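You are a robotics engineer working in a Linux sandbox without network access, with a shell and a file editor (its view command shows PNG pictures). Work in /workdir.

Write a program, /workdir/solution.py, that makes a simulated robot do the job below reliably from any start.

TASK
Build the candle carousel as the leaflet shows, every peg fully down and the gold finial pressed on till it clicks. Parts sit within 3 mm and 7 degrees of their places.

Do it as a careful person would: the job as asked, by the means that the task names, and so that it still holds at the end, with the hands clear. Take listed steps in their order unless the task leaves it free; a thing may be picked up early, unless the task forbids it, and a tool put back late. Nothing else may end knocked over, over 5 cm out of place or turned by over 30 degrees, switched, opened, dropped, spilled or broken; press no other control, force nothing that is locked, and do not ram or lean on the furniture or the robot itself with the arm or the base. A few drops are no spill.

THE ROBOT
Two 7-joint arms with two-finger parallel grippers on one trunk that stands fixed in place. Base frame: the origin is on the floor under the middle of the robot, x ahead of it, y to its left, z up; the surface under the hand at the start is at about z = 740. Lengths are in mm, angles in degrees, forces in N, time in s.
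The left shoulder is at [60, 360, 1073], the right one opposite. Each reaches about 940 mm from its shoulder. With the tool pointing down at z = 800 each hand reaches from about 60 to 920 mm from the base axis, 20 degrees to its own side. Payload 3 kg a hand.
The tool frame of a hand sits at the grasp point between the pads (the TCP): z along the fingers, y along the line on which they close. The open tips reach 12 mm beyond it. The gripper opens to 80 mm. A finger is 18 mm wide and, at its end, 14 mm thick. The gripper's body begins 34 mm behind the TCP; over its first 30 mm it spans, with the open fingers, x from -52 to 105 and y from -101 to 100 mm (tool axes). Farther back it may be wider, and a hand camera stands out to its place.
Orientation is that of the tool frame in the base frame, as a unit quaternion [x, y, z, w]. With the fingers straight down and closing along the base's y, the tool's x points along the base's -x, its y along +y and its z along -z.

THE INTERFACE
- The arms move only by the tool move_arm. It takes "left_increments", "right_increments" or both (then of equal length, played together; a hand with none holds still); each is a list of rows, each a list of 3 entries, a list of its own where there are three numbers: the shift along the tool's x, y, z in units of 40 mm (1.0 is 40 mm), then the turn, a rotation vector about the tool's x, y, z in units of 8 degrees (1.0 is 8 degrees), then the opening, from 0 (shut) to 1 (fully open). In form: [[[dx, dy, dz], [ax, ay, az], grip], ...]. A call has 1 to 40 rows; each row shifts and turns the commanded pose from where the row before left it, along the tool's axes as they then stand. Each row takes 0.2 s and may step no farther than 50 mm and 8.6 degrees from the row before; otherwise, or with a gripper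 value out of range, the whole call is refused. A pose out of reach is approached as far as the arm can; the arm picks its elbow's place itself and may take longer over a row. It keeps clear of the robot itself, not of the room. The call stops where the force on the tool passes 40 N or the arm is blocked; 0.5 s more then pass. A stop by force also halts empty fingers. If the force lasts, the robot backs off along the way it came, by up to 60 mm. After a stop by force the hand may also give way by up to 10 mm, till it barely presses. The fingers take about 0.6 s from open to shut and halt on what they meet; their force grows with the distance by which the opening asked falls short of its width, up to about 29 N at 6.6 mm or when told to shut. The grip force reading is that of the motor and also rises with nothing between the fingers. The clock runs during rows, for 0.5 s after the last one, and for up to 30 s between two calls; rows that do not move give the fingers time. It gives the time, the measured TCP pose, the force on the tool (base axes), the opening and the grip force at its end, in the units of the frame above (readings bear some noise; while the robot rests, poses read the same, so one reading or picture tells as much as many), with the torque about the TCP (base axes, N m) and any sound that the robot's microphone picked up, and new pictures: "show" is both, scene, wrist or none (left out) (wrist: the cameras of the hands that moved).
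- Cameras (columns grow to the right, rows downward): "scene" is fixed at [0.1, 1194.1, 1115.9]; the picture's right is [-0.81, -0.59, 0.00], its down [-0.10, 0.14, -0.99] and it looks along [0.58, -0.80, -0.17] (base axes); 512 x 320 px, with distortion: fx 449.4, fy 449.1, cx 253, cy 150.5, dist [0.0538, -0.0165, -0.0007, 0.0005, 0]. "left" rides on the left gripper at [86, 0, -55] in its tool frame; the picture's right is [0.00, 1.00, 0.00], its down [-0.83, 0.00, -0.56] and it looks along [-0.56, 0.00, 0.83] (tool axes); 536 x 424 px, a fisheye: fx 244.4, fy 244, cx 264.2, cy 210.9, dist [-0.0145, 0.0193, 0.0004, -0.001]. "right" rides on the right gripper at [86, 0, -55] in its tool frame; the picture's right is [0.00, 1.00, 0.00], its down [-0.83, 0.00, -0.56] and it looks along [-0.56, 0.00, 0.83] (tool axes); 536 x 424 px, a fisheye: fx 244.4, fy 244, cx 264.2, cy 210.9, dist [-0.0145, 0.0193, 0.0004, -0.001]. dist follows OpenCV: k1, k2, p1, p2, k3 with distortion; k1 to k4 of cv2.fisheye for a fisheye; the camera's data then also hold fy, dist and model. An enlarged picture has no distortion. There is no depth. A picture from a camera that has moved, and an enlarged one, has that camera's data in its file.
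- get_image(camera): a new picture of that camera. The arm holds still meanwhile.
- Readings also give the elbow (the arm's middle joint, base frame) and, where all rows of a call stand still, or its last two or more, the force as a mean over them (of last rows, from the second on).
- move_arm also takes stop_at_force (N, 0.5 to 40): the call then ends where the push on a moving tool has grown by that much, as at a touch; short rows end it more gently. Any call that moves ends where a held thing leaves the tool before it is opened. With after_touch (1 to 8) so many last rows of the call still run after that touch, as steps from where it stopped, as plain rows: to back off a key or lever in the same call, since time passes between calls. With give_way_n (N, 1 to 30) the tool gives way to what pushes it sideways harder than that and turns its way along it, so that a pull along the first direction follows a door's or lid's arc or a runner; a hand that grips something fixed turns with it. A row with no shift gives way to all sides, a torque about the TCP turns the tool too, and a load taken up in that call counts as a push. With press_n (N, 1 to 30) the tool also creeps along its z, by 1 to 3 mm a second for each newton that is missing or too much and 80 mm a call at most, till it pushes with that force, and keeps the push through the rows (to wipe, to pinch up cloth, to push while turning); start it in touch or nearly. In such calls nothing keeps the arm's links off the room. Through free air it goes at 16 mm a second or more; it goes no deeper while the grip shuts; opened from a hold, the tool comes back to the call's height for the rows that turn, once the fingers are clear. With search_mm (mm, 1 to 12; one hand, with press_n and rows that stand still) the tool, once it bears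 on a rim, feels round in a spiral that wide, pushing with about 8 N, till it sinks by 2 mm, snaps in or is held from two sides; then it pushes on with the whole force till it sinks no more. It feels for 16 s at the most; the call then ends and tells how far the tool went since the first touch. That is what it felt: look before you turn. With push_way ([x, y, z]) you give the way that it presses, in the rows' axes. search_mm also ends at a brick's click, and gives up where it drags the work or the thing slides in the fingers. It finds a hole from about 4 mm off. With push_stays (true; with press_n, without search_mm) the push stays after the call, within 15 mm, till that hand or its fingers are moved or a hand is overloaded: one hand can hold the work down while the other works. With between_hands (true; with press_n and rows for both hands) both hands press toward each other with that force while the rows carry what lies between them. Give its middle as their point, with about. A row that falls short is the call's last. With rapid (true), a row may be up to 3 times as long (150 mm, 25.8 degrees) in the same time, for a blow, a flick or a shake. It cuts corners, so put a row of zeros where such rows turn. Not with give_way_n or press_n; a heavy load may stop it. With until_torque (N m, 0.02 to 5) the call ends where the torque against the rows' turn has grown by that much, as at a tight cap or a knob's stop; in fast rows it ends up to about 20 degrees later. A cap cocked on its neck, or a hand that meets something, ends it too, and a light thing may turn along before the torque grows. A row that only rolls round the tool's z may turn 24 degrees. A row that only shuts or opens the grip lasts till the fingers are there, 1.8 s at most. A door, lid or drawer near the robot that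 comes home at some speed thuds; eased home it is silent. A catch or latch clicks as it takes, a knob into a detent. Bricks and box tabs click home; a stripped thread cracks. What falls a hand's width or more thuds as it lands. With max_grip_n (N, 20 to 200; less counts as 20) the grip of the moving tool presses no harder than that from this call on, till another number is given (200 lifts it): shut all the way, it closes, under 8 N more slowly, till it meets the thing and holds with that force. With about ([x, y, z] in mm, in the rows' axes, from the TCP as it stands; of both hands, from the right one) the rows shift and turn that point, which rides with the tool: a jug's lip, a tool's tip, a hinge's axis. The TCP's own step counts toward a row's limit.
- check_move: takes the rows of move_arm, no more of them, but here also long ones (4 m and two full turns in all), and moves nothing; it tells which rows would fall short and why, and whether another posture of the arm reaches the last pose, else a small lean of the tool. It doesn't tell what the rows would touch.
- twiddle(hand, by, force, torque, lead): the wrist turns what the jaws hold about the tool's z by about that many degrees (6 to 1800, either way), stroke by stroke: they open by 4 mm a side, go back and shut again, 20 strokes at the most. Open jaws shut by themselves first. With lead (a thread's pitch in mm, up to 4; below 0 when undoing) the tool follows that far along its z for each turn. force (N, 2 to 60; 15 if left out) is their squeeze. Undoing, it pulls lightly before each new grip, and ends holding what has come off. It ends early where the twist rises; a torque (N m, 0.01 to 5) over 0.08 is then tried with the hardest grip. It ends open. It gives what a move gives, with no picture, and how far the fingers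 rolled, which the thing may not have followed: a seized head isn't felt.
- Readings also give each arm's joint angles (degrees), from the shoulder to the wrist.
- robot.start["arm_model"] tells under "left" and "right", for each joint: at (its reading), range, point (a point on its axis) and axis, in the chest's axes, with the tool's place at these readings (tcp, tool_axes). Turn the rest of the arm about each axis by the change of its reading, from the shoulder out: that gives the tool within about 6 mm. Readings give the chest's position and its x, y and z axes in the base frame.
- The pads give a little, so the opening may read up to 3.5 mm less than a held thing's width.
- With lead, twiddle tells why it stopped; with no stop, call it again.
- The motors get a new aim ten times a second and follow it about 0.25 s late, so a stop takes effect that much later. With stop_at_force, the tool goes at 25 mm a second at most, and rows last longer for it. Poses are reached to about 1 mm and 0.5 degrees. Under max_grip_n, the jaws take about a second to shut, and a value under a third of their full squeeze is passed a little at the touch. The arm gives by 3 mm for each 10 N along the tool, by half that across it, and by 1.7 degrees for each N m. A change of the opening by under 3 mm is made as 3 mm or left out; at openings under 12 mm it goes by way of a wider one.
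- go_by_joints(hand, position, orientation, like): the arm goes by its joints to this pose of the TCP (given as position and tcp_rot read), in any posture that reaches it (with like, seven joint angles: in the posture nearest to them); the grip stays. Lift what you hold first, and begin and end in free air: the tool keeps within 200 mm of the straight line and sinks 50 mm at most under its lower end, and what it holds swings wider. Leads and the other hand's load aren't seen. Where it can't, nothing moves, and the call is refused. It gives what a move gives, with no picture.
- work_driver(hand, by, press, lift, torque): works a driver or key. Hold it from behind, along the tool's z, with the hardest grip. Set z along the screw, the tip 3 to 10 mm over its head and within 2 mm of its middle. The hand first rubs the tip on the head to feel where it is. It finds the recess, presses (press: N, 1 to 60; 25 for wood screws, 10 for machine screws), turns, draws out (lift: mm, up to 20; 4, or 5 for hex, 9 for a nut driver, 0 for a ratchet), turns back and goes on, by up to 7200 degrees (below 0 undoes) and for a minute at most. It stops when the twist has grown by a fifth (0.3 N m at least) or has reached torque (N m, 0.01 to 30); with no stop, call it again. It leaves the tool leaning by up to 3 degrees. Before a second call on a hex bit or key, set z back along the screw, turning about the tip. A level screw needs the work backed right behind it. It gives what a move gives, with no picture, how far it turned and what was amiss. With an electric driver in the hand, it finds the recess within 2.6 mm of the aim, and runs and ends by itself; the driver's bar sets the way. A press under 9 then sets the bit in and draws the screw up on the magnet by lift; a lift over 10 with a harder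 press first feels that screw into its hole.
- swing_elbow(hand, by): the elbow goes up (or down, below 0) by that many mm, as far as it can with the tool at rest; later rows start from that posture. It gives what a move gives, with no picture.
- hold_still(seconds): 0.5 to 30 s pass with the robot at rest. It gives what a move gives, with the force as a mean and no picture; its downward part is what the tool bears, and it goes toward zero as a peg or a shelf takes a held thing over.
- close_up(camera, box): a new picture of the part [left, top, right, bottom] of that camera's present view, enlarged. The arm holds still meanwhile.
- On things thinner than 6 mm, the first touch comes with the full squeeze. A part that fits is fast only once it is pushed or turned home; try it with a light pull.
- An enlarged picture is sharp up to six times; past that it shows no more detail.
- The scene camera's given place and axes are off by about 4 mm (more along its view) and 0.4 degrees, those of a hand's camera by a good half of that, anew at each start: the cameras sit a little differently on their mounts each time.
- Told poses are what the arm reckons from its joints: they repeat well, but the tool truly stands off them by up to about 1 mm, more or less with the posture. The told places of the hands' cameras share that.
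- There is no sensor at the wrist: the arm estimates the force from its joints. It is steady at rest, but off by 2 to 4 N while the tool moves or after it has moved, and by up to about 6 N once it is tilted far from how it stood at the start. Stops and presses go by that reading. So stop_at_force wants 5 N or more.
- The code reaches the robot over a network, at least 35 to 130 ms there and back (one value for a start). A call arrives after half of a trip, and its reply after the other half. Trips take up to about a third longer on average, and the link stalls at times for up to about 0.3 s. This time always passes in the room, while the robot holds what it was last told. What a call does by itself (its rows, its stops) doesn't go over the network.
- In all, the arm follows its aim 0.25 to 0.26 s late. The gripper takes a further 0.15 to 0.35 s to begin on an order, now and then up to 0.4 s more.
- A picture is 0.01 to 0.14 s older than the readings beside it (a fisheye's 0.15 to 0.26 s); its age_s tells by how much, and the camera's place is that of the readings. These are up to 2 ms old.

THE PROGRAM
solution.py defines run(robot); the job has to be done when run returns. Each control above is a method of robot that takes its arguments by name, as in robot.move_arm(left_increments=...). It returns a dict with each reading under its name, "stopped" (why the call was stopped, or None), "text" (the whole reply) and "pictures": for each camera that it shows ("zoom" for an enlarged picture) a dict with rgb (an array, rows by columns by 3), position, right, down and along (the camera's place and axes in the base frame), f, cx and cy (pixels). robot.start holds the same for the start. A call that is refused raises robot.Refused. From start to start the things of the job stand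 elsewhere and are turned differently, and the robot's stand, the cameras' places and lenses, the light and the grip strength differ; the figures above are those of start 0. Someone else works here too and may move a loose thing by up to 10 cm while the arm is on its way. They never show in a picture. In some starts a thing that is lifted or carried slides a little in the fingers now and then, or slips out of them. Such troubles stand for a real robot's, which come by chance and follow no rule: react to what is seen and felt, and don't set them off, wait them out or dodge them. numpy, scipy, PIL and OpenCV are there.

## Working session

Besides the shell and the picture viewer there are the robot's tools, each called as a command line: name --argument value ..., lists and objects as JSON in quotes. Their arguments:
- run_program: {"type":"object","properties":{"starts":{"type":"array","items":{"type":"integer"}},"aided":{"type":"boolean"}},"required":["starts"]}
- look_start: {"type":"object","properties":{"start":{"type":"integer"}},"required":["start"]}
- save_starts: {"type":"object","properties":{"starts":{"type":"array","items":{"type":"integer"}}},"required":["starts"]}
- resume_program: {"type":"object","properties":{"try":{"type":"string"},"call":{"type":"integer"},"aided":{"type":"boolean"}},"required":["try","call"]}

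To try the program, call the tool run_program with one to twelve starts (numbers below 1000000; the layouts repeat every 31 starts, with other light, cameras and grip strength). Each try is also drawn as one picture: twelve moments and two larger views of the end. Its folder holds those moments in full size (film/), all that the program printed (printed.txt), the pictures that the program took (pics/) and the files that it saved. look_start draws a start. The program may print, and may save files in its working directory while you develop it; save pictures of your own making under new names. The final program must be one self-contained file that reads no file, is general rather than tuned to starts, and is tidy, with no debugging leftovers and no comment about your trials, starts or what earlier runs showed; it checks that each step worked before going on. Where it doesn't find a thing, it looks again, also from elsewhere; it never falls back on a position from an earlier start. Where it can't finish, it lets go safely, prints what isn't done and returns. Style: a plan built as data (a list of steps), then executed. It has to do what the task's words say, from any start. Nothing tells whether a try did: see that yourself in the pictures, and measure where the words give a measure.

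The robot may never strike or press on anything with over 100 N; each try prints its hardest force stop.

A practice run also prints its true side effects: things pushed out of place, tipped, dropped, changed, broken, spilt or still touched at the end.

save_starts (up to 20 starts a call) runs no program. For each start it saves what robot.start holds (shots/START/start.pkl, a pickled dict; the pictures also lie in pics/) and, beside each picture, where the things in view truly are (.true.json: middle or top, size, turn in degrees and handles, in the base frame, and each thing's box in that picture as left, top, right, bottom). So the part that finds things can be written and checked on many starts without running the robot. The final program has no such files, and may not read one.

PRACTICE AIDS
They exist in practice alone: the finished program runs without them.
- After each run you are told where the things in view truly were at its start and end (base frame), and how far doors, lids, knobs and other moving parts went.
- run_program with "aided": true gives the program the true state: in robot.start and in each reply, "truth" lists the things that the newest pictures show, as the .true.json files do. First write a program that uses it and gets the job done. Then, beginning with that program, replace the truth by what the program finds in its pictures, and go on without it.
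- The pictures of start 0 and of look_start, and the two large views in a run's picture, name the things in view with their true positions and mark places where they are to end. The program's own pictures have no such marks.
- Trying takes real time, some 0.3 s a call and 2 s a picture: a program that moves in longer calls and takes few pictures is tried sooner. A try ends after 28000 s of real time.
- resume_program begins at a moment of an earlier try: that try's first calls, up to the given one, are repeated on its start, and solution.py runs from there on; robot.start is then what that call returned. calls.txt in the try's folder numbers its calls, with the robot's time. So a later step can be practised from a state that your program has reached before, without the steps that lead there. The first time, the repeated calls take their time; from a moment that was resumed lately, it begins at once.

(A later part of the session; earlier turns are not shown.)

```bash
cd /workdir; cat src/l_build.py
```

```text
# ---------------------------------------------------------------- building

def plinth_move(scene, arms):
    """The slide that takes the plinth to where both arms reach all round it, clear of everything else."""
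    (plinth,) = scene.all(PLINTH)
    free = cv2.distanceTransform(np.uint8(Room(scene.but(plinth)).maps[1] < TABLE + 1), cv2.DIST_L2, 5)
    on_table = cv2.distanceTransform(scene.table, cv2.DIST_L2, 5)
    moves = np.mgrid[-170:41:5, -150:151:5, 0:1].reshape(3, -1).T
    track = plinth.T[:3, 3] + moves[:, None] * np.linspace(0, 1, 12)[:, None]
    ends = track[:, -1]
    stretch = np.max([norm((ends - arm.shoulder)[:, :2], axis=1) for arm in arms], 0) - 720
    cost = np.maximum(stretch, 0) + 0.1 * norm(moves, axis=1) + 0.3 * np.maximum(125 - free[cells(ends)], 0)
    for thing in scene.all(HUB, FINIAL, VANE):
        cost += 0.3 * np.maximum(150 + 35 * (not thing.racked) - cKDTree(thing.points[:, :2]).query(ends[:, :2])[0], 0)
    cost[(free[cells(track)].min(1) < min(102, free[cells(plinth.T[:3, 3])])) | (on_table[cells(ends)] < 97)] = np.inf
    cost[norm(moves, axis=1) == 0] -= 12
    return pose(at=moves[cost.argmin()] * np.isfinite(cost.min()))


def is_about(reading, width, leeway):
    """Whether the fingers' reading tells of a thing of that width between them."""
    return max(width - 3, 0.7) < reading < width + leeway


def is_in(step, T, seat):
    """Whether a part at T is in the seat, if not yet fully down."""
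    off, fold = (T - seat)[:3, 3], step.kind.fold
    twist = abs(wrap(heading(T) - heading(seat), 360 / fold)) if fold and norm(step.seats[0, :2, 3]) else 0
    return norm(off[:2]) < 4 and -4 < off[2] < min(step.depth, 12) - 3 and angle(T[:3, 2], UP) < 14 and twist < 12


# Where to try for a hole: along the camera's line of sight, which is the least sure, and across it.
PECKS = np.array([(0, 0), (-1.3, 0), (1.3, 0), (-2.6, 0), (2.6, 0), (0, 1.2), (0, -1.2), (-3.9, 0), (3.9, 0)])
# The ways in which a part may slide and pivot between the pads.
SLIPS = product(shift([-5, 0, 5]), shift(z=[-10, -5, 0, 5]), turn('y', np.arange(-70, 71, 10)))


class Workshop(Surveyor):
    """The two arms as they take the parts and set them in."""

    def __init__(self, robot):
        super().__init__(robot)
        self.wanted = SAME    # the seat that the part in the hand is meant for
        self.places = {}      # where each tray stood before it was slid

    # Sliding and turning

    def shove(self, thing, move, handle):
        """Slides or turns a thing where it stands, by a handle, and leaves it level."""
        scene, grips, ways = self.scene, grips_of(handle.kind), []
        tools = (handle.T @ likenesses(handle.kind))[None] @ grips['tool'][:, None]
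        before, after, around = Room(scene.but(handle)), Room(scene.but(*scene.carried_by(thing))), Room(scene.but())
        for arm in self.arms:
            cost = after.cost(arm, move @ tools, grips, before.cost(arm, tools, grips, grips['cost'][:, None], around))
            best = np.unravel_index(cost.argmin(), cost.shape)
            ways.append((cost[best], arm, grips[best[0]], tools[best]))
        cost, arm, grip, tool = min(ways, key=lambda way: way[0])
        if not np.isfinite(cost):
            raise Trouble(f'there is no way to take hold of the {handle.kind.name}')
        arm.opening, arm.trying, start = grip['opening'] + 2, tool, thing.T
        if (seen := scene.locate_base(thing, self.look(arm, raised(tool, 45), round_of(tool[:3, 3], 65)))) is None:
            self.scan(thing.middle, self.troubles)
            raise Trouble(f'the {thing.kind.name} is not where it was')
        tool, goal = seen @ inv(start) @ tool, thing.T @ inv(start) @ move @ start
        if not self.close_on(arm, tool, grip['width'], 3):
            raise Trouble(f'the fingers missed the {handle.kind.name}')
        start = arm.aim
        arm.go(*[goal @ inv(seen) @ start] * 3, pace=8)
        change = arm.aim @ inv(start) @ seen @ inv(thing.T)
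        for other in scene.carried_by(thing):
            other.T = change @ other.T
        arm.fingers(grip['opening'] + 2)
        arm.go(arm.aim @ shift(z=-APPROACH), *[raised(arm.aim @ shift(z=-APPROACH), 25)] * 4, pace=12)
        T = scene.locate_base(thing, [arm.zoom(round_of((change @ tool)[:3, 3], 65))])
        if T is None or np.greater(apart(thing.T, goal), (10, 2.5 if thing.kind in PARTS else 10)).any():
            raise Trouble(f'the {thing.kind.name} did not follow the hand')

    def rake(self, thing):
        """Draws a thing that is too far off toward the robot with the fingertips; tells if there was a way."""
        arm = min(self.arms, key=lambda arm: norm(thing.middle - arm.shoulder))
        way = norm(thing.middle - arm.shoulder) > 870 and Planner(self.scene, self.arms, step_of(thing)).raking(arm, thing)
        if way:
            (tool, slide), arm.opening = way, 0
            self.travel(arm, raised(tool, 15))
            arm.lower(tool[2, 3] - 30, 6)
            start = arm.aim
            arm.go(*[start] * 5, *[slide @ start] * 3, pace=4, press_n=7, push_way=(-start[2, :3]).tolist())
            thing.T = pose(at=across((arm.told() - start)[:3, 3], UP)) @ thing.T
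            arm.failures.append(tool)
            arm.go(arm.aim @ shift(z=-40), pace=6)
        return bool(way)

    def draw_near(self):
        """Slides the plinth by a cup to a good place."""
        (plinth,), move = self.scene.all(PLINTH), plinth_move(self.scene, self.arms)
        if norm(move[:3, 3]) > 10:
            self.shove(plinth, move, plinth)

    def slide_back(self):
        """Slides the trays back to where they stood."""
        for tray, T in self.places.items():
            if apart(tray.T, T)[0] > 33:
                self.shove(tray, T @ inv(tray.T), tray)

    def look_over(self, base):
        """Two pictures of the whole carousel from above, and the pose of a base on it, as it leans."""
        arm = self.arms[self.troubles % 2]
        points = np.vstack([t.points[::20] for t in self.scene.carried_by(base.root)])
        arm.opening = 80
        views = self.look(arm, arm.station(base.root.T[:3, 3] + 130 * UP, 210), points)
        if self.scene.locate_base(base.root, views) is None or (T := self.scene.locate_base(base, views)) is None:
            self.scan(base.middle, self.troubles)
            raise Trouble(f'the {base.kind.name} is not where it was')
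        return views, T

    def true_up(self, kind):
        """Turns a base that spins freely to the heading that the leaflet shows, and levels it."""
        (base,) = self.scene.all(kind)
        lean = angle(self.look_over(base)[1][:3, 2], UP)
        off = wrap(heading(seats_of(self.scene, step_of(base))[0]) - heading(base.T), 360 / kind.fold)
        LOG.append((kind.name, off, SAME, f'heading lean {lean:.1f}'))  #DEV
        if abs(off) > 2 or lean > 1.2:
            self.shove(base, spin(off * UP, base.T[:3, 3]), (self.scene.all(FINIAL, state='built') or [base])[0])

    # Taking

    def fetch(self, step, things, aside=False):
        """Takes up one of the things after a close look, or slides their tray to that end; tells if there was a way."""
        scene, grasp, seen = self.scene, None, []
        for _ in range(8):
            planner, (tray,) = Planner(scene, self.arms, step), scene.all(RIGHT_TRAY)
            last, grasp = grasp, planner.choose(things, grasp, aside)
            if grasp is None:
                if (move := planner.tray_move(tray, things)) is not None:
                    self.places.setdefault(tray, tray.T)
                    self.shove(tray, move, tray)
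                    return True
                thing = next((t for t in things if seen.count(t) < 2), None)
                if thing is None:
                    break
                arm = self.arms[int(thing.middle[1] < 0)]
                arm.opening, hover = 80, arm.station(thing.middle, 190)
            else:
                arm, thing, self.wanted = grasp.arm, grasp.thing, grasp.seat
                same = last and last.thing is thing and last.arm is arm and apart(last.tool, grasp.tool)[1] < 35
                if same or seen.count(thing) > 1:
                    self.take(grasp)
                    return True
                arm.opening, hover = grasp.grip['opening'] + 10, raised(grasp.tool @ shift(z=-APPROACH), 25)
                arm.trying = grasp.tool
            seen.append(thing)
            if not scene.review(thing, self.look(arm, hover, round_of(thing.points[::20], 10))):
                thing.state = 'lost'
                scene.ghosts.append(thing)
                raise Trouble(f'a {step.kind.name} is not where it was')
            for seat in free_seats(scene, step):
                if is_in(step, thing.T, seat):
                    self.finish(arm, step, thing, seat)
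                    return True
        return False

    def close_on(self, arm, tool, width, leeway):
        """Brings the fingers in along their line and shuts them; tells whether they hold something that wide."""
        near, opening = tool @ shift(z=-APPROACH), arm.opening
        over = raised(near, max(arm.aim[2, 3] - near[2, 3], 0))
        self.travel(arm, over)
        arm.go(near, near, pace=24)
        any(arm.go(tool, tool, pace=3, stop_at_force=8) for _ in range(2))
        if apart(arm.told(), tool)[0] < 2.5:
            arm.fingers(0)
            if is_about(arm.width(), width, leeway):
                return True
            arm.fingers(opening)
        arm.go(near, over, pace=12)
        return False

    def take(self, grasp):
        arm, thing, hold = grasp.arm, grasp.thing, grasp.grip.copy()
        arm.opening, arm.trying = hold['opening'], grasp.tool
        if not self.close_on(arm, grasp.tool, hold['width'], hold['opening'] - hold['width'] - 5):
            raise Trouble(f'the fingers missed a {thing.kind.name}')
        miss = shift(*(inv(grasp.tool) @ arm.told())[:3, 3] * (1, 0, 1))
        hold['tool'], hold['held'] = hold['tool'] @ miss, hold['held'] @ miss
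        arm.load, arm.hold, arm.heard, thing.state = thing, hold, '', 'held'
        arm.go(raised(arm.aim, 16), pace=6)
        arm.go(*[raised(arm.aim, 30)] * 2, pace=24)
        self.check_grip(arm, arm.close_view(), doubt=thing.kind is VANE and hold['firm'] and not thing.racked)

    def check_grip(self, arm, view, solids=NOTHING, doubt=False):
        """Sees how the part sits in the fingers, and tells if it shows well; a grip that is amiss is no longer firm."""
        hold, shape = arm.hold, arm.load.kind.shape
        solids, view = place_planes(inv(view.tool), solids), view.within(view.tool)
        points = carry(inv(hold['held']), arm.load.kind.points[::9])
        if view.visible(points, solids).sum() < 0.55 * view.visible(points, NOTHING).sum():
            return False
        slack, wide = (0.2, 0.1, 0.3, 2, 2, 2), (1.5, 0.1, 3, 2, 8, 2) if hold['firm'] else (3, 0.5, 3, 10, 10, 10)

        def near(guess):
            return locate(shape, inv(guess), [view], solids, slack, wide, guess[:3, 3])
        guesses = [hold['held']] + [hold['tool']] * bool(apart(hold['held'], hold['tool'])[1] > 4)
        score, T = max(map(near, guesses), key=lambda pair: pair[0])
        if doubt and (over := near(inv(T @ OVER)))[0] > score + 0.03:
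            score, T = over
        if score < 0.42:
            again = near(max(hold['held'] @ SLIPS, key=lambda guess: rate(shape, inv(guess)[None], [view], 2, solids)[0]))
            score, T = again if again[0] > score + 0.06 + apart(again[1], T)[1] / 700 else (score, T)
        LOG.append((arm.load.kind.name, score, hold['held'] @ T, f'grip w{arm.width()}'))  #DEV
        if score > 0.2:
            hold['tool'] = hold['held'] = inv(T)
        hold['firm'] &= score > 0.2 and abs(arm.width() + 0.5 - hold['width']) < 2.2
        arm.load.T = arm.told() @ inv(hold['held'])
        return score > 0.3

    # Changing the grip

    def lay_down(self, arm, T):
        """Lets go of the part on the table."""
        if T is None:
            T = Planner(self.scene, self.arms, step_of(arm.load)).laying(arm, anyhow=True)
        if T is None:
            raise Trouble(f'there is no room to lay down a {arm.load.kind.name}')
        tool = arm.trying = T @ arm.hold['held']
        self.travel(arm, raised(tool, 15))
        arm.lower(tool[2, 3], 8, 4)
        thing, arm.load = arm.load, None
        thing.state, thing.T, thing.layings, thing.offers = 'loose', T, thing.layings + 1, 0
        arm.failures.append(tool)
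        arm.fingers(min(arm.hold['opening'] + 4, 80))
        arm.go(arm.aim @ shift(z=-APPROACH), pace=8)

    def see_load(self, arm, slips, solids=NOTHING, flips=()):
        """How well the other hand's camera shows the part that a hand holds, and the pose in which it shows."""
        kind, tool, held = arm.load.kind, arm.told(), arm.hold['held']
        guesses = tool @ inv(held @ slips)
        views = [self.other(arm).zoom(round_of(carry(guesses, kind.points[::40]), 5))]
        solids = np.concatenate([solids, place_planes(tool, hand_shape(round(arm.width())).solids)])
        best = max(guesses, key=lambda T: rate(kind.shape, T[None], views, 2, solids)[0])
        rated = [locate(kind.shape, T, views, solids, (1, 1, 1, 1.5, 1.5, 1.5), (2, 2, 2, 3, 3, 3))
                 for T in [tool @ inv(held), best] + [best @ flip for flip in flips]]
        score, T = rated[np.argmax([score - doubt for (score, _), doubt in zip(rated, (0, 0.01, 0.06))])]
        LOG.append((kind.name, score, inv(held) @ inv(T) @ tool, f'meeting {np.array([r[0] for r in rated])}'))  #DEV
        return score, T

    def see_offer(self, giver, grip, slips):
        """Sees how the part is held out; gives the other hand's pose for a grip on it."""
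        score, T = self.see_load(giver, slips, flips=[OVER] * (giver.load.kind is VANE))
        if score > 0.25:
            giver.hold['tool'] = giver.hold['held'] = inv(T) @ giver.told()
        taking = giver.told() @ inv(giver.hold['held']) @ grip['held']
        moved = np.greater(apart(taking, self.other(giver).trying), (15, 15)).any()
        if moved or elbow_room(giver.hold, grip['held'][None], grip['opening']) < 0.55:
            giver.hold['firm'] = False
            raise Trouble(f'the {giver.load.kind.name} has shifted in the fingers')
        return taking

    def hand_over(self, giver, meeting, grip):
        """Passes the part to the other hand."""
        taker, thing = self.other(giver), giver.load
        giver.trying, taker.trying = meeting, meeting @ inv(giver.hold['held']) @ grip['held']
        thing.offers, taker.opening = thing.offers + 1, grip['opening']
        self.travel(giver, meeting)
        self.fly(taker, taker.drawn_in(taker.trying @ shift(z=-130)))
        tool = self.see_offer(giver, grip, SLIPS)
        try:
            taker.go(*[tool @ shift(z=-35)] * 3, pace=24)
            tool = self.see_offer(giver, grip, SAME[None])
            taker.go(*[tool @ shift(z=-APPROACH)] * 2)
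            any(taker.go(tool, tool, pace=3, stop_at_force=8) for _ in range(2))
            if apart(taker.told(), tool)[0] < 2.5:
                taker.fingers(0)
            if not is_about(taker.width(), grip['width'], 3):
                taker.fingers(grip['opening'])
                raise Trouble(f'the {taker.side} hand did not get hold of the {thing.kind.name}')
            giver.load, taker.load, taker.hold, taker.heard = None, thing, grip.copy(), ''
            giver.fingers(giver.hold['opening'])
        finally:
            leaver = giver if taker.load else taker
            leaver.go(leaver.aim @ shift(z=-30), pace=10)
            leaver.go(leaver.drawn_in(leaver.aim @ shift(z=-100)))
        self.check_grip(taker, taker.close_view(), doubt=thing.kind is VANE and grip['firm'])

    # Setting in

    def sight(self, arm, step, own, views, touching=False):
        """Where pictures of the part over its base show a seat (own is that seat in the base's axes)."""
        scene, (base,), held = self.scene, self.scene.all(step.base), arm.hold['held'].copy()
        self.check_grip(arm, views[-1], solids_of(scene.but(), base.middle))
        if not arm.hold['firm'] or np.greater(apart(held, arm.hold['held']), (6, 8)).any():
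            raise Trouble(f'the {step.kind.name} has shifted in the fingers')
        for view in views:
            view.hand = np.concatenate([view.hand, place_planes(view.tool @ inv(arm.hold['held']), step.kind.shape.solids)])
        if (T := scene.locate_base(base, views)) is None:
            self.scan(base.middle, self.troubles)
            raise Trouble(f'the {base.kind.name} is not where it was')
        mouth = carry(T @ own, step.mouth)
        gap, ray = (carry(arm.load.T, step.tip) - mouth)[2], unit(mouth - views[-1].eye)
        if touching and abs(gap) < 6:
            mouth += ray * gap * ray[2] / (ray[2] ** 2 + 0.09)
        seat = pose(at=mouth - step.mouth) @ turn('z', heading(T @ own))
        if touching: LOG.append((step.kind.name, gap, pose(at=mouth - carry(arm.load.T, step.tip)) @ pose(at=(0, 0, 0)), f'touch ray {unit(ray).round(2)}'))  #DEV
        tool = seat @ arm.hold['held']
        if np.greater(apart(tool, arm.trying), (4, 4)).any():
            if np.isinf(Room(scene.but(), True).cost(arm, tool[None, None], arm.hold[None], 0)).any():
                raise Trouble(f'there is no room for the hand over the {base.kind.name}')
        return seat

    def has_tipped(self, arm, solids):
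        """Whether the other hand's camera shows the part askew."""
        other = self.other(arm)
        self.fly(other, shift(y=-60 * other.sign) @ other.home @ turn('z', 60 * other.sign))
        score, T = self.see_load(arm, turn('y', np.arange(-40, 41, 5)), solids)
        return score > 0.2 and angle(T[:3, 2], UP) > 11

    def feel_in(self, arm, step, own):
        """Lowers the part gently into its seat; each time that it meets a rim, it looks how far it is off."""
        scene, (base,), kind = self.scene, self.scene.all(step.base), step.kind
        touch, tried = [], [np.zeros(3)]
        for peck in range(len(PECKS)):
            around = round_of(carry(base.T @ own, step.mouth), 28)
            if touch and peck % 3:
                seat = self.sight(arm, step, own, touch, touching=True)
                height = (arm.load.T - seat)[2, 3] + 5
            else:
                if peck:
                    arm.go(raised(arm.aim, 20), pace=12)
                views = self.look(arm, raised(base.T @ own, step.depth + step.gap) @ arm.hold['held'], around)
                seat, height = self.sight(arm, step, own, views), step.depth + 8
            tool = seat @ arm.hold['held']
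            way = unit(across((seat - tool @ MOUNT)[:3, 3], UP))
            axes = np.array([way, np.cross(UP, way)])
            starts = pose(at=PECKS @ axes + height * UP) @ tool
            start = starts[norm((starts[:, None, :3, 3] - tried) @ axes.T / (1, 0.55), axis=2).min(1).clip(0, 1).argmax()]
            top = max(start[2, 3], arm.aim[2, 3])
            arm.go(*[raised(T, top - T[2, 3]) for T in (arm.aim, start, start)], start, start, pace=12)
            height = arm.lower(tool[2, 3] - 2, 5) - tool[2, 3]
            tried.append(arm.told()[:3, 3])
            LOG.append((kind.name, height, pose(at=(arm.told() - start)[:3, 3] * (1, 1, 0)), f'down {((start - tool)[:3, 3] @ way):.1f} {((start - tool)[:3, 3] @ np.cross(UP, way)):.1f} ' + arm.heard))  #DEV
            if kind is not VANE and height < min(step.depth, 12) - 4.5:
                return
            touch = [arm.close_view(around)]
            if kind is VANE:    # it tips in the fingers so easily that the hand may sink although the tenon does not
                solids = solids_of(scene.but(), seat[:3, 3])
                if not self.check_grip(arm, touch[0], solids):
                    touch = []
                if angle(arm.load.T[:3, 2], UP) > 9 or (height < 5 and not touch and self.has_tipped(arm, solids)):
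                    raise Trouble(f'the {kind.name} has tipped in the fingers')
                if height < 5:
                    return
        arm.load.misses += 1
        arm.hold['firm'] = arm.load.misses % 2
        raise Trouble(f'the {kind.name} did not go in')

    def look_at_seat(self, arm, thing, seat):
        """Sees how a part stands in its seat."""
        shape, solids = thing.kind.shape, solids_of(self.scene.but(thing), seat[:3, 3])
        views = [arm.zoom(round_of(thing.points[::20], 6))]
        score, thing.T = locate(shape, thing.T, views, solids, (0.7, 0.7, 2, 3, 3, 3), (1, 1, 4, 4, 4, 4), np.zeros(3))
        LOG.append((thing.kind.name, score, pose(at=(thing.T - seat)[:3, 3]) @ pose((thing.T @ inv(seat))[:3, :3]), 'seated'))  #DEV
        if score < 0.2 or not is_in(step_of(thing), thing.T, seat):
            raise Trouble(f'the {thing.kind.name} does not show in its seat')

    def press(self, arm, step, thing):
        """Presses a part home with the end of a finger."""
        knob = carry(thing.T, step.knob)
        tools = pose(at=knob) @ product(tipped(0, -10, -20), round_about(24), DOWN, shift(0, 7, -12))
        cost = Room(self.scene.but(), True).cost(arm, raised(tools, 5)[None], np.zeros(1, GRIP), 0)[0]
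        cost += apart(tools, arm.aim)[1] / 90 + angle(tools[:, :3, 2], -UP) / 5
        if not np.isfinite(cost.min()):
            raise Trouble(f'there is no room to press on the {step.kind.name}')
        tool = arm.trying = tools[cost.argmin()]
        arm.opening = 0
        self.travel(arm, raised(tool, 15))
        arm.go(*[raised(tool, 6)] * 2)
        force = 26 if step.clicks else 10
        height = arm.lower(tool[2, 3] - step.depth - force / 2, force) - tool[2, 3]
        LOG.append((step.kind.name, height, SAME, 'pressed ' + arm.heard))  #DEV
        arm.go(*[raised(tool, 25)] * 3, pace=12)

    def finish(self, arm, step, thing, seat):
        """Presses a part that is in its seat, till it has clicked or shows fully down."""
        for presses in range(3):
            high, lean = (thing.T - seat)[2, 3], angle(thing.T[:3, 2], UP)
            play = 3 * step.sag + presses
            if 'snap' in arm.heard if step.clicks else high < 2.2 + 0.4 * play and lean < 5 + play:
                thing.state, thing.T, (thing.base,) = 'built', seat @ turn('y', step.sag), self.scene.all(step.base)
                return
            if presses < 2:
                self.press(arm, step, thing)
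                if not step.clicks:
                    self.look_at_seat(arm, thing, seat)
        raise Trouble(f'the {step.kind.name} does not go fully down')

    def set_in(self, arm, step, seat):
        """Sets the part that is held into a seat, lets go and checks that it stays there."""
        thing, (base,), arm.trying = arm.load, self.scene.all(step.base), seat @ arm.hold['held']
        own = inv(base.T) @ seat
        try:
            self.feel_in(arm, step, own)
        except Trouble:
            arm.go(raised(arm.aim, 20), pace=5)
            raise
        seat = base.T @ own
        arm.load, thing.state, thing.T = None, 'loose', seat @ turn('y', step.sag)
        arm.fingers(min(arm.width() + 10, 80))
        arm.go(*[raised(arm.aim, 35)] * 4, pace=12)
        self.look_at_seat(arm, thing, seat)
        self.finish(arm, step, thing, seat)

    # The steps

    def advance(self, step):
        """Does the next thing that a step needs."""
        scene, arm = self.scene, self.holder()
        if arm is None:
            if scene.all(step.kind, state='lost') or not scene.all(step.kind, state='loose'):
                self.look_for(step.kind)
            if not (things := scene.all(step.kind, state='loose')):
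                self.troubles += 3    # a search of the whole table is not worth many more tries
                raise Trouble(f'a {step.kind.name} was not found')
            things = [t for t in things if norm((t.middle - scene.all(PLINTH)[0].middle)[:2]) < 100] or things
            if not (self.fetch(step, things) or any(map(self.rake, things))
                    or any(self.fetch(step_of(t), [t], True) for t in scene.beside(things))):
                raise Trouble(f'there is no way to take a {step.kind.name}')
            return None
        if arm.load.kind is not step.kind:
            return self.put_away()
        planner = Planner(scene, self.arms, step)
        if (seat := planner.seat_for(arm, self.wanted)) is not None:
            return self.set_in(arm, step, seat)
        if step.kind is not VANE and not arm.load.layings % 2 and (T := planner.laying(arm, final=True)) is not None:
            return self.lay_down(arm, T)
        if arm.load.offers < 4 and (way := planner.handover(arm)):
            return self.hand_over(arm, *way)
        return self.lay_down(arm, planner.laying(arm))

    def attempt(self, action, *arguments):
        """Does something; if it goes wrong, says so and has the arms avoid that pose. Tells whether it went well."""
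        for arm in self.arms:
            arm.trying = None
        try:
            action(self, *arguments)
        except Trouble as trouble:
            print(f'{trouble}.')
            LOG.append((str(trouble), 0, SAME, 'TROUBLE'))  #DEV
            self.troubles += 1
            for arm in self.arms:
                arm.failures += [arm.trying] * (arm.trying is not None)
            return False
        return True

    def missing(self, step):
        return step.kind.count - len(self.scene.all(step.kind, state='built'))

    def build(self, step):
        """Works at a step of the leaflet till it is done or has gone wrong too often."""
        limit = self.troubles + 8 + step.kind.count
        for _ in range(12 + 8 * step.kind.count):
            if self.missing(step) and self.troubles < limit:
                self.attempt(Workshop.advance, step)
        if self.missing(step):
            raise Trouble(f'{self.missing(step)} x {step.kind.name} could not be set in')

    def inspect(self):
        """Looks the carousel over; a part that does not show in its seat is looked at closely and set in anew."""
        scene, (hub,) = self.scene, self.scene.all(HUB)
        views, leaning = self.look_over(hub)
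        for thing in scene.all(CANDLE, FINIAL, VANE, state='built'):
            solids, slack = solids_of(scene.but(thing), thing.middle), (1, 1, 1, 2, 2, 2)
            seat = leaning @ inv(hub.T) @ thing.T if thing.base is hub else thing.T
            score, T = locate(thing.kind.shape, seat, views, solids, slack, slack, np.zeros(3))
            shown = views[-1].visible(thing.points[::9], solids).mean()
            LOG.append((thing.kind.name, score, inv(seat) @ T, f'inspect {shown:.2f}'))  #DEV
            if shown > 0.6 and (score < 0.17 or (thing.kind is VANE and not is_in(step_of(thing), T, seat))):
                thing.state, thing.base = 'loose', None
        for step in STEPS:
            self.build(step)

    def put_away(self):
        """Lays down what a hand still holds."""
        if arm := self.holder():
            self.lay_down(arm, Planner(self.scene, self.arms, step_of(arm.load)).laying(arm))

    def withdraw(self):
        for arm in self.arms:
            self.park(arm)


# ---------------------------------------------------------------- the plan

@dataclass
class Task:
    words: str
    action: object
    arguments: tuple = ()
    tries: int = 3
    basic: bool = False      # what follows builds on it
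    tidying: bool = False    # it is done even if the building has had to stop


def make_plan():
    plan = [Task('find the parts', Workshop.survey, tries=1, basic=True),
            Task('bring the plinth within reach', Workshop.draw_near)]
    for step in STEPS:
        plan.append(Task(f'set in {step.kind.count} x {step.kind.name}', Workshop.build, (step,), tries=1, basic=True))
        if step.base is TURNTABLE:
            plan.append(Task('turn the snowmen toward the candles', Workshop.true_up, (TURNTABLE,)))
    return plan + [Task('look the carousel over', Workshop.inspect),
                   Task('turn the vanes as the leaflet shows', Workshop.true_up, (HUB,)),
                   Task('lay down what is still held', Workshop.put_away, tidying=True),
                   Task('slide the trays back', Workshop.slide_back, tidying=True),
                   Task('take the hands away', Workshop.withdraw, tidying=True)]


def run(robot):
    work, undone = Workshop(robot), []
    for task in make_plan():
        skipped = any(earlier.basic for earlier in undone) and not task.tidying
        if skipped or not any(work.attempt(task.action, *task.arguments) for _ in range(task.tries)):
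            undone.append(task)
    print('Not done: ' + '; '.join(task.words for task in undone) + '.' if undone else 'The carousel is built.')
```

```bash
cd /workdir; cat src/i_grips.py src/j_plan.py
```

```text
# ---------------------------------------------------------------- ways to hold the parts

# The tool's pose in the part's axes as the fingers begin to close, and once the part has come to rest in them.
GRIP = np.dtype([('tool', float, (4, 4)), ('held', float, (4, 4)), ('width', int), ('opening', int), ('cost', float),
                 ('firm', bool)])
FLIPS = round_about(2)
ANY, STEEP = np.arange(-90, 91, 15), np.arange(-45, 46, 15)


def across_axis(height, width, fold=0, cost=0.0, pitches=ANY, backs=(0, 3, 6), frame=SAME):
    """Grips across a turned part's axis; pitched ones are also drawn back from it, for a part that lies."""
    frames = turn('z', np.arange(0, 360 / fold if fold else 1, 15)) @ shift(z=height) @ frame
    return [(tool, tool, width, width + 10, cost + (back / 7) ** 2, True)
            for pitch in pitches for back in (backs if abs(pitch) >= 30 else backs[:1])
            for tool in frames @ shift(back * np.sign(pitch)) @ turn('y', pitch) @ DOWN @ shift(z=-2)]


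def across_bar(frames, width, cost=0.0, rolls=(0,), backs=(0, 3, 6), pitches=STEEP, skews=(0,), firm=True):
    """Grips that close along a frame's y and come from its z; rolled or skewed ones turn the bar square as they close."""
    grips = []
    for pitch, back, roll, skew in combinations(pitches, backs, rolls, skews):
        tails = shift(z=back) @ turn('y', pitch) @ DOWN @ shift(z=-2) @ FLIPS
        opening = width + (10 if firm else 7) + (7 if width < 3 else 0) + min(abs(roll), 20) // 4 + abs(skew) // 3
        price = cost + (back / 7) ** 2 + min(abs(roll) / 13, 1.8) ** 2 + (skew / 18) ** 2
        grips += [(tool, held, width, opening, price, firm)
                  for tool, held in zip(product(frames, turn('x', roll), turn('z', skew), tails), product(frames, tails))]
    return grips


def by_bar(places, pitches, cost, rolls, backs):
    """Grips from above on a vane's bar; they keep off the root of the blade, on which it would pivot."""
    return [grip for x, pitch in combinations(places, pitches)
            for grip in across_bar(shift(min(x, 23 + pitch / 6), 0, 5), 9, cost + (x - 13) / 12, rolls, backs, (pitch,))]


def by_tenon():
    """Grips on the two ends of a vane's tenon, with the inner finger just clear of the bar."""
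    grips = []
    for pitch in ANY:
        c, s = np.cos(np.radians(pitch)), abs(np.sin(np.radians(pitch)))
        tcp = shift(np.sign(pitch) * max(0, 12 * s - 9 * c - 2.5), 0, 1.5 + 12 * c + 9 * s)
        tools = turn('x', 180) @ turn('z', 90) @ tcp @ turn('y', pitch) @ DOWN @ FLIPS
        grips += [(tool, tool, 10, 20, 1.5, False) for tool in tools]
    return grips


def pinches(heights, width, cost=0.0, backs=(3, 6)):
    """Rough grips on a round part that lies: shallow, skewed or off the middle of the pads."""
    return across_bar(shift(z=heights) @ turn('y', 90), width, cost, backs=backs, skews=(0, -15, 15, -30, 30), firm=False)


def families(kind):
    """The grips on a kind of part that are tried first."""
    if kind is VANE:
        blade = shift(86, 0, 4.7) @ tipped(-60, 120, axis='x') @ shift(z=9)
        end = shift(93, 0, 4.7) @ turn('x', -60) @ turn('y', 90)
        sides = shift(20, 0, 5) @ tipped(90, -90, 180, axis='x')
        return (by_bar((13, 18, 23), STEEP, 0, (0, -8, 8, -16, 16, -22, 22), (0, 3, 6))
                + by_bar((18, 23), (-37, -22, -8, 8, 22, 37), 0.2, (0,), (0, 3, 5))
                + across_bar(sides, 10, 0.5, (0, -8, 8, -16, 16), (3, 6), (-30, -15, 0, 15, 30))
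                + across_bar(blade, 2, 0, (0, -10, 10, -20, 20, -28, 28), (0, 3), (-30, 0, 30, 45), firm=False)
                + across_bar(end, 2, backs=(0,), pitches=(-30, 0, 30), firm=False) + by_tenon())
    deep = (0, 3, 6, 8.5)
    return {PLINTH: across_bar(turn('z', 60) @ shift(74, 0, 35) @ round_about(24)[:12], 21, backs=(0,)),
            RIGHT_TRAY: across_bar(shift([-30, -65, -100], -60, 20), 26, backs=(0, 3)),
            TURNTABLE: across_axis(122, 6, 3, 0.3, STEEP, (0,)) + across_axis(70, 12, 3, 0, ANY, (0,)),
            SNOWMAN: across_axis(42, 19) + across_axis(22, 23, cost=0.5),
            PILLAR: across_axis(85, 17) + across_axis(52, 17, cost=0.2),
            CANDLE: sum((across_axis(z, 13, cost=cost, backs=deep) for z, cost in ((43, 0), (50, 0.4), (30, 0.3))), []),
            CANOPY: across_bar(shift(44, 0, 6), 25, backs=(0, 3, 5.5, 8)),
            HUB: across_axis(15, 56, 6, backs=(0,)) + across_axis(9, 56, 6, 1, STEEP, (0,), DOWN),
            FINIAL: across_axis(25, 21)}[kind]


def rough_families(kind):
    """The grips that only serve to get a part out of an awkward place."""
    if kind is VANE:
        bar = product(shift([1, 9, 17, 25, 33], 0, 5), tipped(0, 90, -90, 180, axis='x'))
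        options = {'backs': (5, 8.5), 'pitches': (-40, -20, 0, 20, 40), 'firm': False}
        return (across_bar(bar, 10, 0, (0, -15, 15, -30, 30, 45), skews=(0, -20, 20), **options)
                + across_bar(shift(z=-1) @ tipped(90, -90, axis='x'), 22, 0, (0, -15, 15), **options))
    ends = across_bar(shift(z=30) @ turn('x', 90), 60, 2, backs=(3, 6), firm=False)
    return {SNOWMAN: pinches([15, 21], 23) + pinches([38, 44], 19, 0.3) + pinches([61], 12, 0.6) + pinches([0], 6, 1, (0, 2)) + ends,
            FINIAL: pinches([20, 25, 30], 21) + pinches([2], 16, 1),
            HUB: across_axis(15, 56, 6, 0, (30, 37, 45), (3, 6, 9)),
            PILLAR: pinches([18, 52, 86], 17), CANDLE: pinches([10, 28, 44], 13, backs=(6, 8.5))}.get(kind, [])


@cache
def grips_of(kind, rough=False):
    """The grips on a kind of part in which only the pads touch it."""
    grips = np.array(rough_families(kind) if rough else families(kind), GRIP)
    held, first, index = unique_holds(grips)
    clear = []
    for T, width in zip(held, grips['width'][first].tolist()):
        gaps = depths(np.concatenate([hand_shape(width).solids, CAMERA.solids]), carry(inv(T), kind.points[::3])).min(1)
        clear.append(gaps[:4].min() > -0.7 and gaps[4:].min() > 4)
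    return grips[np.array(clear, bool)[index]]


def unique_holds(grips):
    """The different ways in which the grips end up, the first grip of each, and which one each grip has."""
    held, first, index = np.unique(grips['held'].round(3) + 0.0, axis=0, return_index=True, return_inverse=True)
    return held, first, index.ravel()


def are_square(grips):
    """Which of the grips leave the part as it is when the fingers close."""
    return np.isclose(grips['tool'], grips['held']).all((1, 2))


def elbow_room(hold, tools, opening):
    """How far a second hand at some poses on a part keeps from the one that holds it: 1 is ample, under 0.7 too little."""
    first, second = np.vstack([hand_points(int(hold[name])) for name in ('width', 'opening')]), hand_points(int(opening))
    between, room = inv(hold['held']) @ tools, np.ones(len(tools))
    for fingers, gap in ((True, 6), (False, 18)):
        tree = cKDTree(first[(first[:, 2] > -33) == fingers])
        for back in (0, 20, 45):
            todo = room > 0.7
            distance = tree.query(carry(between[todo] @ shift(z=-back), second), distance_upper_bound=gap + 12)[0]
            room[todo] = np.minimum(room[todo], (distance / (gap + 12 * (second[:, 2] < -33))).min(1))
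    return room


@cache
def passes(kind):
    """Pairs of grips that are too loose for setting a part in, and grips from above that the other hand can then take."""
    grips = grips_of(kind)
    _, first, index = unique_holds(grips)
    takers = np.flatnonzero(are_square(grips) & grips['firm'] & (grips['held'][:, 2, 2] < -0.75))
    return [(index == k, takers[elbow_room(hold, grips['held'][takers], grips['opening'][takers].max()) == 1])
            for k, hold in enumerate(grips[first]) if not hold['firm']]


def likenesses(kind):
    """The turns after which a part looks the same."""
    return round_about(kind.fold or 24)


def levelled(kind, T):
    """The same pose; a round part's is turned about its axis so that its y is level."""
    return T if kind.fold else T @ turn('z', np.degrees(np.arctan2(T[2, 1], T[2, 0])))


# ---------------------------------------------------------------- the leaflet

@dataclass(eq=False)
class Step:
    """One line of the leaflet: the parts of a kind go into their seats in a base."""
    kind: Kind
    base: Kind
    seats: np.ndarray    # the parts' poses in the base's axes
    depth: float         # how far a part goes in
    knob: tuple          # the point of a part on which to press it home
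    gap: float = 20      # the height over the hole from which the camera sees both
    sag: float = 0       # by how many degrees its own weight tips it in its seat
    clicks: bool = False

    @cached_property
    def tip(self):
        """The point of a part that goes in first."""
        return self.kind.points[:, 2].min() * UP

    @cached_property
    def mouth(self):
        """Where that point enters, in the axes of the seat."""
        return self.tip + self.depth * UP


def in_ring(radius, count, start, z):
    return round_about(count, start) @ shift(radius, 0, z)


STEPS = [Step(TURNTABLE, PLINTH, in_ring(0, 1, 0, 8), 12, (0, 0, 140), gap=45),
         Step(SNOWMAN, TURNTABLE, in_ring(30, 3, 60, 15), 10, (0, 0, 60)),
         Step(PILLAR, PLINTH, in_ring(68, 3, 0, 8), 12, (0, 0, 104)),
         Step(CANDLE, PLINTH, in_ring(74, 3, 60, 20), 13, (0, 0, 58)),
         Step(CANOPY, PLINTH, in_ring(0, 1, 0, 100), 48, (32, 0, 8), gap=30),
         Step(HUB, PLINTH, in_ring(0, 1, 30, 130), 18, (0, 0, 33), gap=45),
         Step(FINIAL, HUB, in_ring(0, 1, 0, 24), 9, (0, 0, 42), clicks=True),
         Step(VANE, HUB, in_ring(19, 6, 0, 24), 12, (3, 0, 10), sag=2)]


def step_of(thing):
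    return next(step for step in STEPS if step.kind is thing.kind)


def seats_of(scene, step):
    """The seats of a step in the base frame, upright."""
    base = scene.all(step.base)[0]
    return pose(at=(base.T @ step.seats)[:, :3, 3]) @ turn('z', heading(base.T) + heading(step.seats))


def free_seats(scene, step):
    built = scene.all(step.kind, state='built')
    return np.array([T for T in seats_of(scene, step) if all(norm((T - t.T)[:3, 3]) > 9 for t in built)])


# ---------------------------------------------------------------- choosing a grasp

APPROACH = 22    # how far the fingers come in along their own line


class Room:
    """The space that the things leave for a hand that comes from above; a lenient room asks for less margin."""

    def __init__(self, things, lenient=False):
        self.lenient, self.maps = lenient, np.repeat([relief(things)], 6, 0)
        for growth in (1, 2, 3, 4, 5):
            self.maps[growth] = cv2.dilate(self.maps[growth - 1], disc(growth))

    @staticmethod
    def levels(points, level):
        """The map for each point of a hand: the wider apart the points, the more the things are grown."""
        return np.maximum(level, 3 * (points[:, 2] < -33) + 2 * (points[:, 2] < -110))

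    def rise(self, poses, points, level=5):
        """How far the poses must rise for the points to pass over everything."""
        P = carry(poses, points)
        return (self.maps[(self.levels(points, level), *cells(P))] - P[..., 2]).max()

    def crowding(self, poses, points):
        """A cost for how near the hand's points come to things; infinite where they would touch."""
        P, body = carry(poses.astype(np.float32), points.astype(np.float32)), points[:, 2] < -33
        (i, j), cost = cells(P), np.zeros(len(poses))
        for level, price in ((3, 0.3), (2, 1.0), (1, 3.0), (0, np.inf)) if self.lenient else ((3, 0.3), (2, 1.0), (1, np.inf)):
            margin = np.where(body, 1 + 3 * level, 0.8 * level - 0.1 - 3 * (level == 0))
            cost[(self.maps[self.levels(points, level + 2 * body), i, j] + margin > P[..., 2]).any(1)] = price
        return cost

    def cost(self, arm, poses, grips, cost, around=None):
        """Adds to a cost that of each pose (one row for each grip); the hand is to come in from a way back, around."""
        tilt = angle(poses[..., :3, 2], -UP)
        cost = np.where(tilt < 91 + 5 * self.lenient, cost + 0.6 * (tilt / 45) ** 2, np.inf)
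        todo = np.isfinite(cost)
        cost[todo] += self.arm_cost(arm, poses[todo])
        for width, opening in np.unique(grips[['width', 'opening']]).tolist():
            closed, opened = hand_points(width), hand_points(opening)
            checks = [(self, 0, opened[opened[:, 2] > 5]), (self, 0, closed[closed[:, 2] > -33]), (self, 0, opened)]
            for room, back, points in checks + [(around, APPROACH, opened)] * bool(around):
                todo = np.isfinite(cost) & ((grips['width'] == width) & (grips['opening'] == opening))[:, None]
                batches = np.array_split(poses[todo] @ shift(z=-back), 1 + todo.sum() // 200)
                cost[todo] += np.concatenate([room.crowding(batch, points) for batch in batches]) * 0.7
        return cost

    def arm_cost(self, arm, poses):
        """A cost for the arm's strain and for earlier failures at the poses; infinite where it would touch things."""
        cost = np.maximum(arm.strain(poses, self.lenient), arm.strain(raised(poses, 50), self.lenient)) + arm.misgivings(poses)
        wrist, forearm = arm.wrist(poses)
        rim = np.vstack([prism(ring(65, 12), -45, -45)[:12], prism(ring(30, 6), -75, -75)[:6]])
        for centre in (wrist[:, None], (wrist + 120 * forearm)[:, None]):
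            cost[(self.maps[-1 - self.lenient][cells(centre + rim)] > (centre + rim)[..., 2] + 5 * self.lenient).any(1)] = np.inf
        return cost


@dataclass(eq=False)
class Grasp:
    thing: Thing
    arm: Arm
    grip: np.void
    tool: np.ndarray
    seat: np.ndarray    # the seat that it is meant for


def blindness(step, grip):
    """A cost for how badly the camera sees the mouth of the hole past the part and the fingers."""
    mouth, camera = step.tip - step.gap * UP, grip['held'] @ MOUNT
    solids = np.concatenate([step.kind.shape.solids, place_planes(grip['held'], hand_shape(int(grip['width'])).solids)])
    sight = camera[:3, 3] - mouth
    slope = angle(sight, UP)
    unseen = hidden(mouth[None], camera[:3, 3], solids)[0] or angle(-sight, camera[:3, 2]) > 45
    return 4 * unseen + ((slope - np.clip(slope, 30, 75)) / 15) ** 2


TURNINGS = product(spin(np.array([(x, y, 0) for x in range(-90, 91, 15) for y in range(-45, 46, 15)])), round_about(24), DOWN)
SLIDES = [(0, -30), (-30, 0), (-25, -25), (0, -60), (-60, 0), (-45, -45), (-60, 30), (0, -90), (-90, 0), (-85, -40), (-115, 0)]
HANDING, DETOUR, NEVER = 6, 9, 30    # the costs of handing a vane over, of any other change of grip, and of no way


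class Planner:
    """Weighs the ways to take the parts of a step and to set them in."""

    def __init__(self, scene, arms, step):
        self.scene, self.arms, self.step, self.room = scene, arms, step, Room(scene.but())
        self.grips, self.seats, self.turns = grips_of(step.kind), free_seats(scene, step), likenesses(step.kind)

    def least(self, room, arm, poses, grips, name, cost, around=None):
        """For each grip and pose of the part, the least cost of the hand there, and the part's likeness for it."""
        tools = product(poses, self.turns)[None] @ grips[name][:, None]
        cost = room.cost(arm, tools, grips, cost[:, None], around).reshape(len(grips), len(poses), -1)
        return cost.min(2), poses @ self.turns[cost.argmin(2)]

    def settings(self, room, arm, grips):
        """For each grip and free seat, the least cost of setting the part in, and the part's pose then."""
        own = np.array([blindness(self.step, grip) if grip['firm'] else np.inf for grip in grips])
        cost, poses = self.least(room, arm, self.seats, grips, 'held', own)
        return np.where(cost < 11 + 6 * room.lenient, cost, np.inf), poses

    @cached_property
    def direct(self):
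        """For each arm, grip and free seat, the cost of setting the part in at once."""
        _, first, index = unique_holds(self.grips)
        return np.array([self.settings(self.room, arm, self.grips[first])[0][index] for arm in self.arms])

    @cached_property
    def handed(self):
        """The same, if a part that is held loosely may be passed to the other hand first."""
        cost = self.direct.copy()
        for givers, takers in passes(self.step.kind):
            cost[:, givers] = HANDING + self.direct[::-1, takers].min(1, keepdims=True, initial=np.inf)
        return cost

    @cached_property
    def onward(self):
        """The same, if the grip may be changed in any way."""
        return np.minimum(self.handed, DETOUR + np.minimum(self.direct.min((0, 1)), 10))

    def takings(self, thing, others, grips, last=None):
        """For each arm and grip, the least cost of taking the thing, and the tool's pose then."""
        room, around, T = Room(others), Room(others + [thing]), levelled(thing.kind, thing.T)[None]
        own = np.where(thing.racked & ~(are_square(grips) & grips['firm']), np.inf, grips['cost'])
        cost, poses = zip(*[self.least(room, arm, T, grips, 'tool', own, around) for arm in self.arms])
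        cost, tools = np.array(cost)[..., 0], np.array(poses)[:, :, 0] @ grips['tool']
        if last:
            cost += np.minimum(apart(last.tool, tools)[1] / 40, 1.5)
            cost[int(last.arm is self.arms[0])] += 1.5
        return cost, tools

    def priorities(self, things, costs):
        """What it costs to go on with each thing and seat, with a view to the things and seats that are then left."""
        built = carry(self.seats, self.step.kind.points[::40])[..., :2]
        hindrance = np.array([1 - cKDTree(t.points[:, :2]).query(built)[0].min(1) / 120 for t in things]).clip(0)
        total = costs ** 2 + 3 * costs + 30 * (hindrance.sum(0) - hindrance - hindrance.sum(1, keepdims=True) / 2)
        for t, s in np.ndindex(costs.shape):
            rest = np.delete(np.delete(costs, t, 0), s, 1) ** 2
            total[t, s] += rest[linear_sum_assignment(rest)].sum()
        return total

    def choose(self, things, last=None, aside=False):
        """The best grasp to go on with, or to lay a thing aside with; it keeps near the last one, if given."""
        endwise = aside * (self.step.kind.fold == 0) * (angle(self.grips['held'][:, None, :3, 2], -UP) < 40)
        for grips, onward in ((self.grips, self.onward + DETOUR * endwise),
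                              (grips_of(self.step.kind, True), self.onward.max((0, 1)))):
            if not len(grips):
                break
            taking, tools = map(np.array, zip(*[self.takings(t, self.scene.but(t), grips, last) for t in things]))
            total = taking[..., None] + onward + (2 * (apart(self.seats, last.seat)[0] > 9) if last else 0)
            best = total.min((1, 2))
            order = self.priorities(things, np.minimum(best, NEVER + self.onward.min((0, 1))))
            order[[last is not None and t is last.thing for t in things]] -= 40
            if np.isfinite(best).any():
                t, s = np.unravel_index(np.where(np.isfinite(best), order, np.inf).argmin(), best.shape)
                a, g = np.unravel_index(total[t, ..., s].argmin(), taking[t].shape)
                return Grasp(things[t], self.arms[a], grips[g], tools[t, a, g], self.seats[s])
        return None

    def tray_move(self, tray, things):
        """A short slide of a tray, clear of everything else, after which things on it can be taken; or None."""
        load = self.scene.carried_by(tray)
        rest, things = self.scene.but(*load), [t for t in things if t in load]
        rim, heights = tray.points[(np.abs(tray.kind.points[:, :2]) > (149, 129)).any(1)][::7], Room(rest).maps[3]
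        overhang, ways = beyond(tray, np.vstack([t.points for t in load])), [(10.0 * len(things), None)]
        for move in shift(*np.transpose(SLIDES)):
            swept = np.vstack([rim, overhang]) + np.linspace(0, 1, 8)[1:, None, None] * move[:3, 3]
            clear = (heights[cells(beyond(tray, swept))] == TABLE).all() and self.scene.table[cells(carry(move, overhang))].all()
            if clear and norm(move[:3, 3]) / 25 + 2 * len(things) < min(way[0] for way in ways):
                moved = {t: replace(t, T=move @ t.T) for t in load}
                costs = [self.takings(moved[t], rest + [moved[o] for o in load if o is not t], self.grips)[0] for t in things]
                ways.append((sum(min(cost.min() + 1, 10) for cost in costs) + norm(move[:3, 3]) / 25, move))
        return min(ways, key=lambda way: way[0])[1]

    def raking(self, arm, thing):
        """The pose in which shut fingers bear on a thing that is too far off, and the slide that draws it in; or None."""
        others, points, heights = Room(self.scene.but(thing)), thing.points[::5], relief([thing])
        slides, sole = np.mgrid[-50:1:5, -40:41:10, 0:1].reshape(3, -1).T, points * (1, 1, 0) + points[:, 2].min() * UP
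        free = [v for v in slides if others.rise(pose(at=np.linspace(0.2, 1, 5)[:, None] * v), sole, 0) < 3 or not v.any()]
        slide = pose(at=min(free, key=lambda v: norm(thing.middle + v - arm.shoulder) + 0.5 * norm(v)))
        tops = points[np.abs(points[:, 2] - [heights[cells(points)], cv2.erode(heights, disc(4))[cells(points)]]).max(0) < 3]
        tops, turns = tops[::1 + len(tops) // 90], product(turn('z', np.arange(-60, 61, 15)), tipped(-15, -30, -45), FLIPS, DOWN)
        tools = pose(at=tops[:, None]) @ turns @ shift(9 * np.sign(turns[:, 2, 0]), 0, -12)
        shut, cost = np.zeros(len(tops), GRIP), norm((tops - thing.middle)[:, None, :2], axis=2) / 10
        cost = others.cost(arm, slide @ tools, shut, Room(self.scene.but(), True).cost(arm, raised(tools, 5), shut, cost))
        if thing.kind is TURNTABLE:    # it tips over on its peg, and the axle needs room for that
            swung = Room([replace(thing, T=pose(at=thing.T[:3, 3] - 15 * UP) @ turn('y', -lean)) for lean in (0, 4, 8, 12)])
            cost += np.minimum(swung.cost(arm, tools, shut, 0), 9)
        return (tools.reshape(-1, 4, 4)[cost.argmin()], slide) if np.isfinite(cost).any() else None

    def seat_for(self, arm, wanted):
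        """The pose in which to set in the part that is held, in the wanted seat if that can be done."""
        (cost,), (poses,) = self.settings(Room(self.scene.but(), True), arm, arm.hold[None])
        return poses[np.argmin(cost + 4 * (apart(poses, wanted)[0] > 9))] if np.isfinite(cost.min()) else None

    def handover(self, giver):
        """The giver's pose and the other hand's grip for passing a part on, if that brings it nearer to its seat."""
        a = int(giver is self.arms[0])
        onward = (self.handed if giver.hold['firm'] or self.step.kind is VANE else self.onward)[a].min(1)
        cost = np.where(are_square(self.grips), onward + self.grips['cost'], np.inf)
        plinth = self.scene.all(PLINTH)[0].T[:3, 3]
        meetings = shift(plinth[0], plinth[1] - np.copysign(170, plinth[1] - giver.load.T[1, 3]), 1030) @ TURNINGS
        best = np.inf, None
        for g in np.argsort(cost)[:np.isfinite(cost).sum()]:
            if cost[g] + 1 > best[0]:
                break
            taken = self.grips[[g] * len(self.turns)]
            taken['tool'] = taken['held'] = self.turns @ taken['tool']
            room = elbow_room(giver.hold, taken['held'], self.grips[g]['opening'])
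            for k in np.flatnonzero(room > 0.7):
                tools = meetings @ inv(giver.hold['held']) @ taken['held'][k]
                facing = unit(tools[:, :3, 2] - meetings[:, :3, 2])[:, 1] * giver.sign
                total = np.where((facing > 0.6) & (tools[:, 2, 2] < 0.1), cost[g] + 4 * (1 - facing) + 6 * (1 - room[k]), np.inf)
                for arm, poses in ((giver, meetings), (self.arms[a], tools)):
                    total += np.maximum(arm.strain(poses), arm.strain(poses @ shift(z=-100)))
                    total += (1 + poses[:, 2, 2]) ** 2 + arm.misgivings(poses)
                if total.min() < best[0]:
                    best = total.min(), (meetings[total.argmin()], taken[k])
        return best[1]

    def spots(self, arm, count=3):
        """Flat places within easy reach, well away from anything tall."""
        heights, radius = self.room.maps[1], self.step.kind.radius
        level = (cv2.morphologyEx(heights, cv2.MORPH_GRADIENT, np.ones((3, 3))) < 1) & (heights < TABLE + 10)
        level &= cv2.distanceTransform(np.uint8(relief(self.scene.all(*TRAYS, PLINTH)) == TABLE), cv2.DIST_L2, 5) < 110
        level[:int(self.scene.front()) - CORNER[0]] = False
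        flat = cv2.distanceTransform(np.uint8(level) & cv2.erode(self.scene.table, disc(30)), cv2.DIST_L2, 5)
        tall = (heights > TABLE + 35) | (relief(self.scene.all(PLINTH)) > TABLE)
        free = cv2.distanceTransform(np.uint8(~tall), cv2.DIST_L2, 5)
        places = np.mgrid[0:CELLS[0]:10, 0:CELLS[1]:10].reshape(2, -1).T + CORNER
        at = cells(places)
        merit = (np.minimum(flat[at], radius + 30) + 0.3 * np.minimum(free[at], 150)
                 - 0.2 * np.maximum(norm(places - arm.shoulder[:2], axis=1) - 600, 0) - 1000 * (flat[at] < 0.8 * radius))
        spots = []
        while len(spots) < count and merit.max() > -500:
            spots.append([*places[merit.argmax()], heights[at][merit.argmax()]])
            merit[norm(places - spots[-1][:2], axis=1) < 90] = -1000
        return np.reshape(spots, (-1, 3))

    def laying(self, arm, final=False, anyhow=False):
        """The pose in which to lay down the part that is held; if final, the next grip must be fit for setting it in."""
        kind = self.step.kind
        rests = kind.rests[-1:] if kind.fold == 0 else kind.rests
        if anyhow:
            rests = (DOWN @ inv(pose(arm.hold['held'][:3, :3])))[None]
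        middles, lows = carry(rests, kind.shape.middle), carry(rests, kind.points)[..., 2].min(1)
        poses = product(pose(at=self.spots(arm)), round_about(8), shift(-middles[:, 0], -middles[:, 1], -lows) @ rests)
        drops = np.array([1, 5, 10])
        (now,), (turned,) = self.least(self.room, arm, product(shift(z=drops), poses), arm.hold[None], 'held', np.zeros(1))
        now = now.reshape(len(drops), -1) + drops[:, None] / 4
        can = np.flatnonzero(np.isfinite(now.min(0)))
        if not len(can):
            return None
        later = np.full(len(can), float(NEVER))
        for hand, onward in zip(self.arms, (self.direct if final else self.onward).min(2)):
            useful = onward < DETOUR + self.direct.min()
            if useful.any():
                cost = self.grips['cost'][useful] + onward[useful]
                later = np.minimum(later, self.least(self.room, hand, poses[can], self.grips[useful], 'tool', cost)[0].min(0))
        k = np.argmin(later + now.min(0)[can])
        if final and later[k] > DETOUR + self.direct.min():
            return None
        return turned.reshape(len(drops), -1, 4, 4)[now[:, can[k]].argmin(), can[k]]
```

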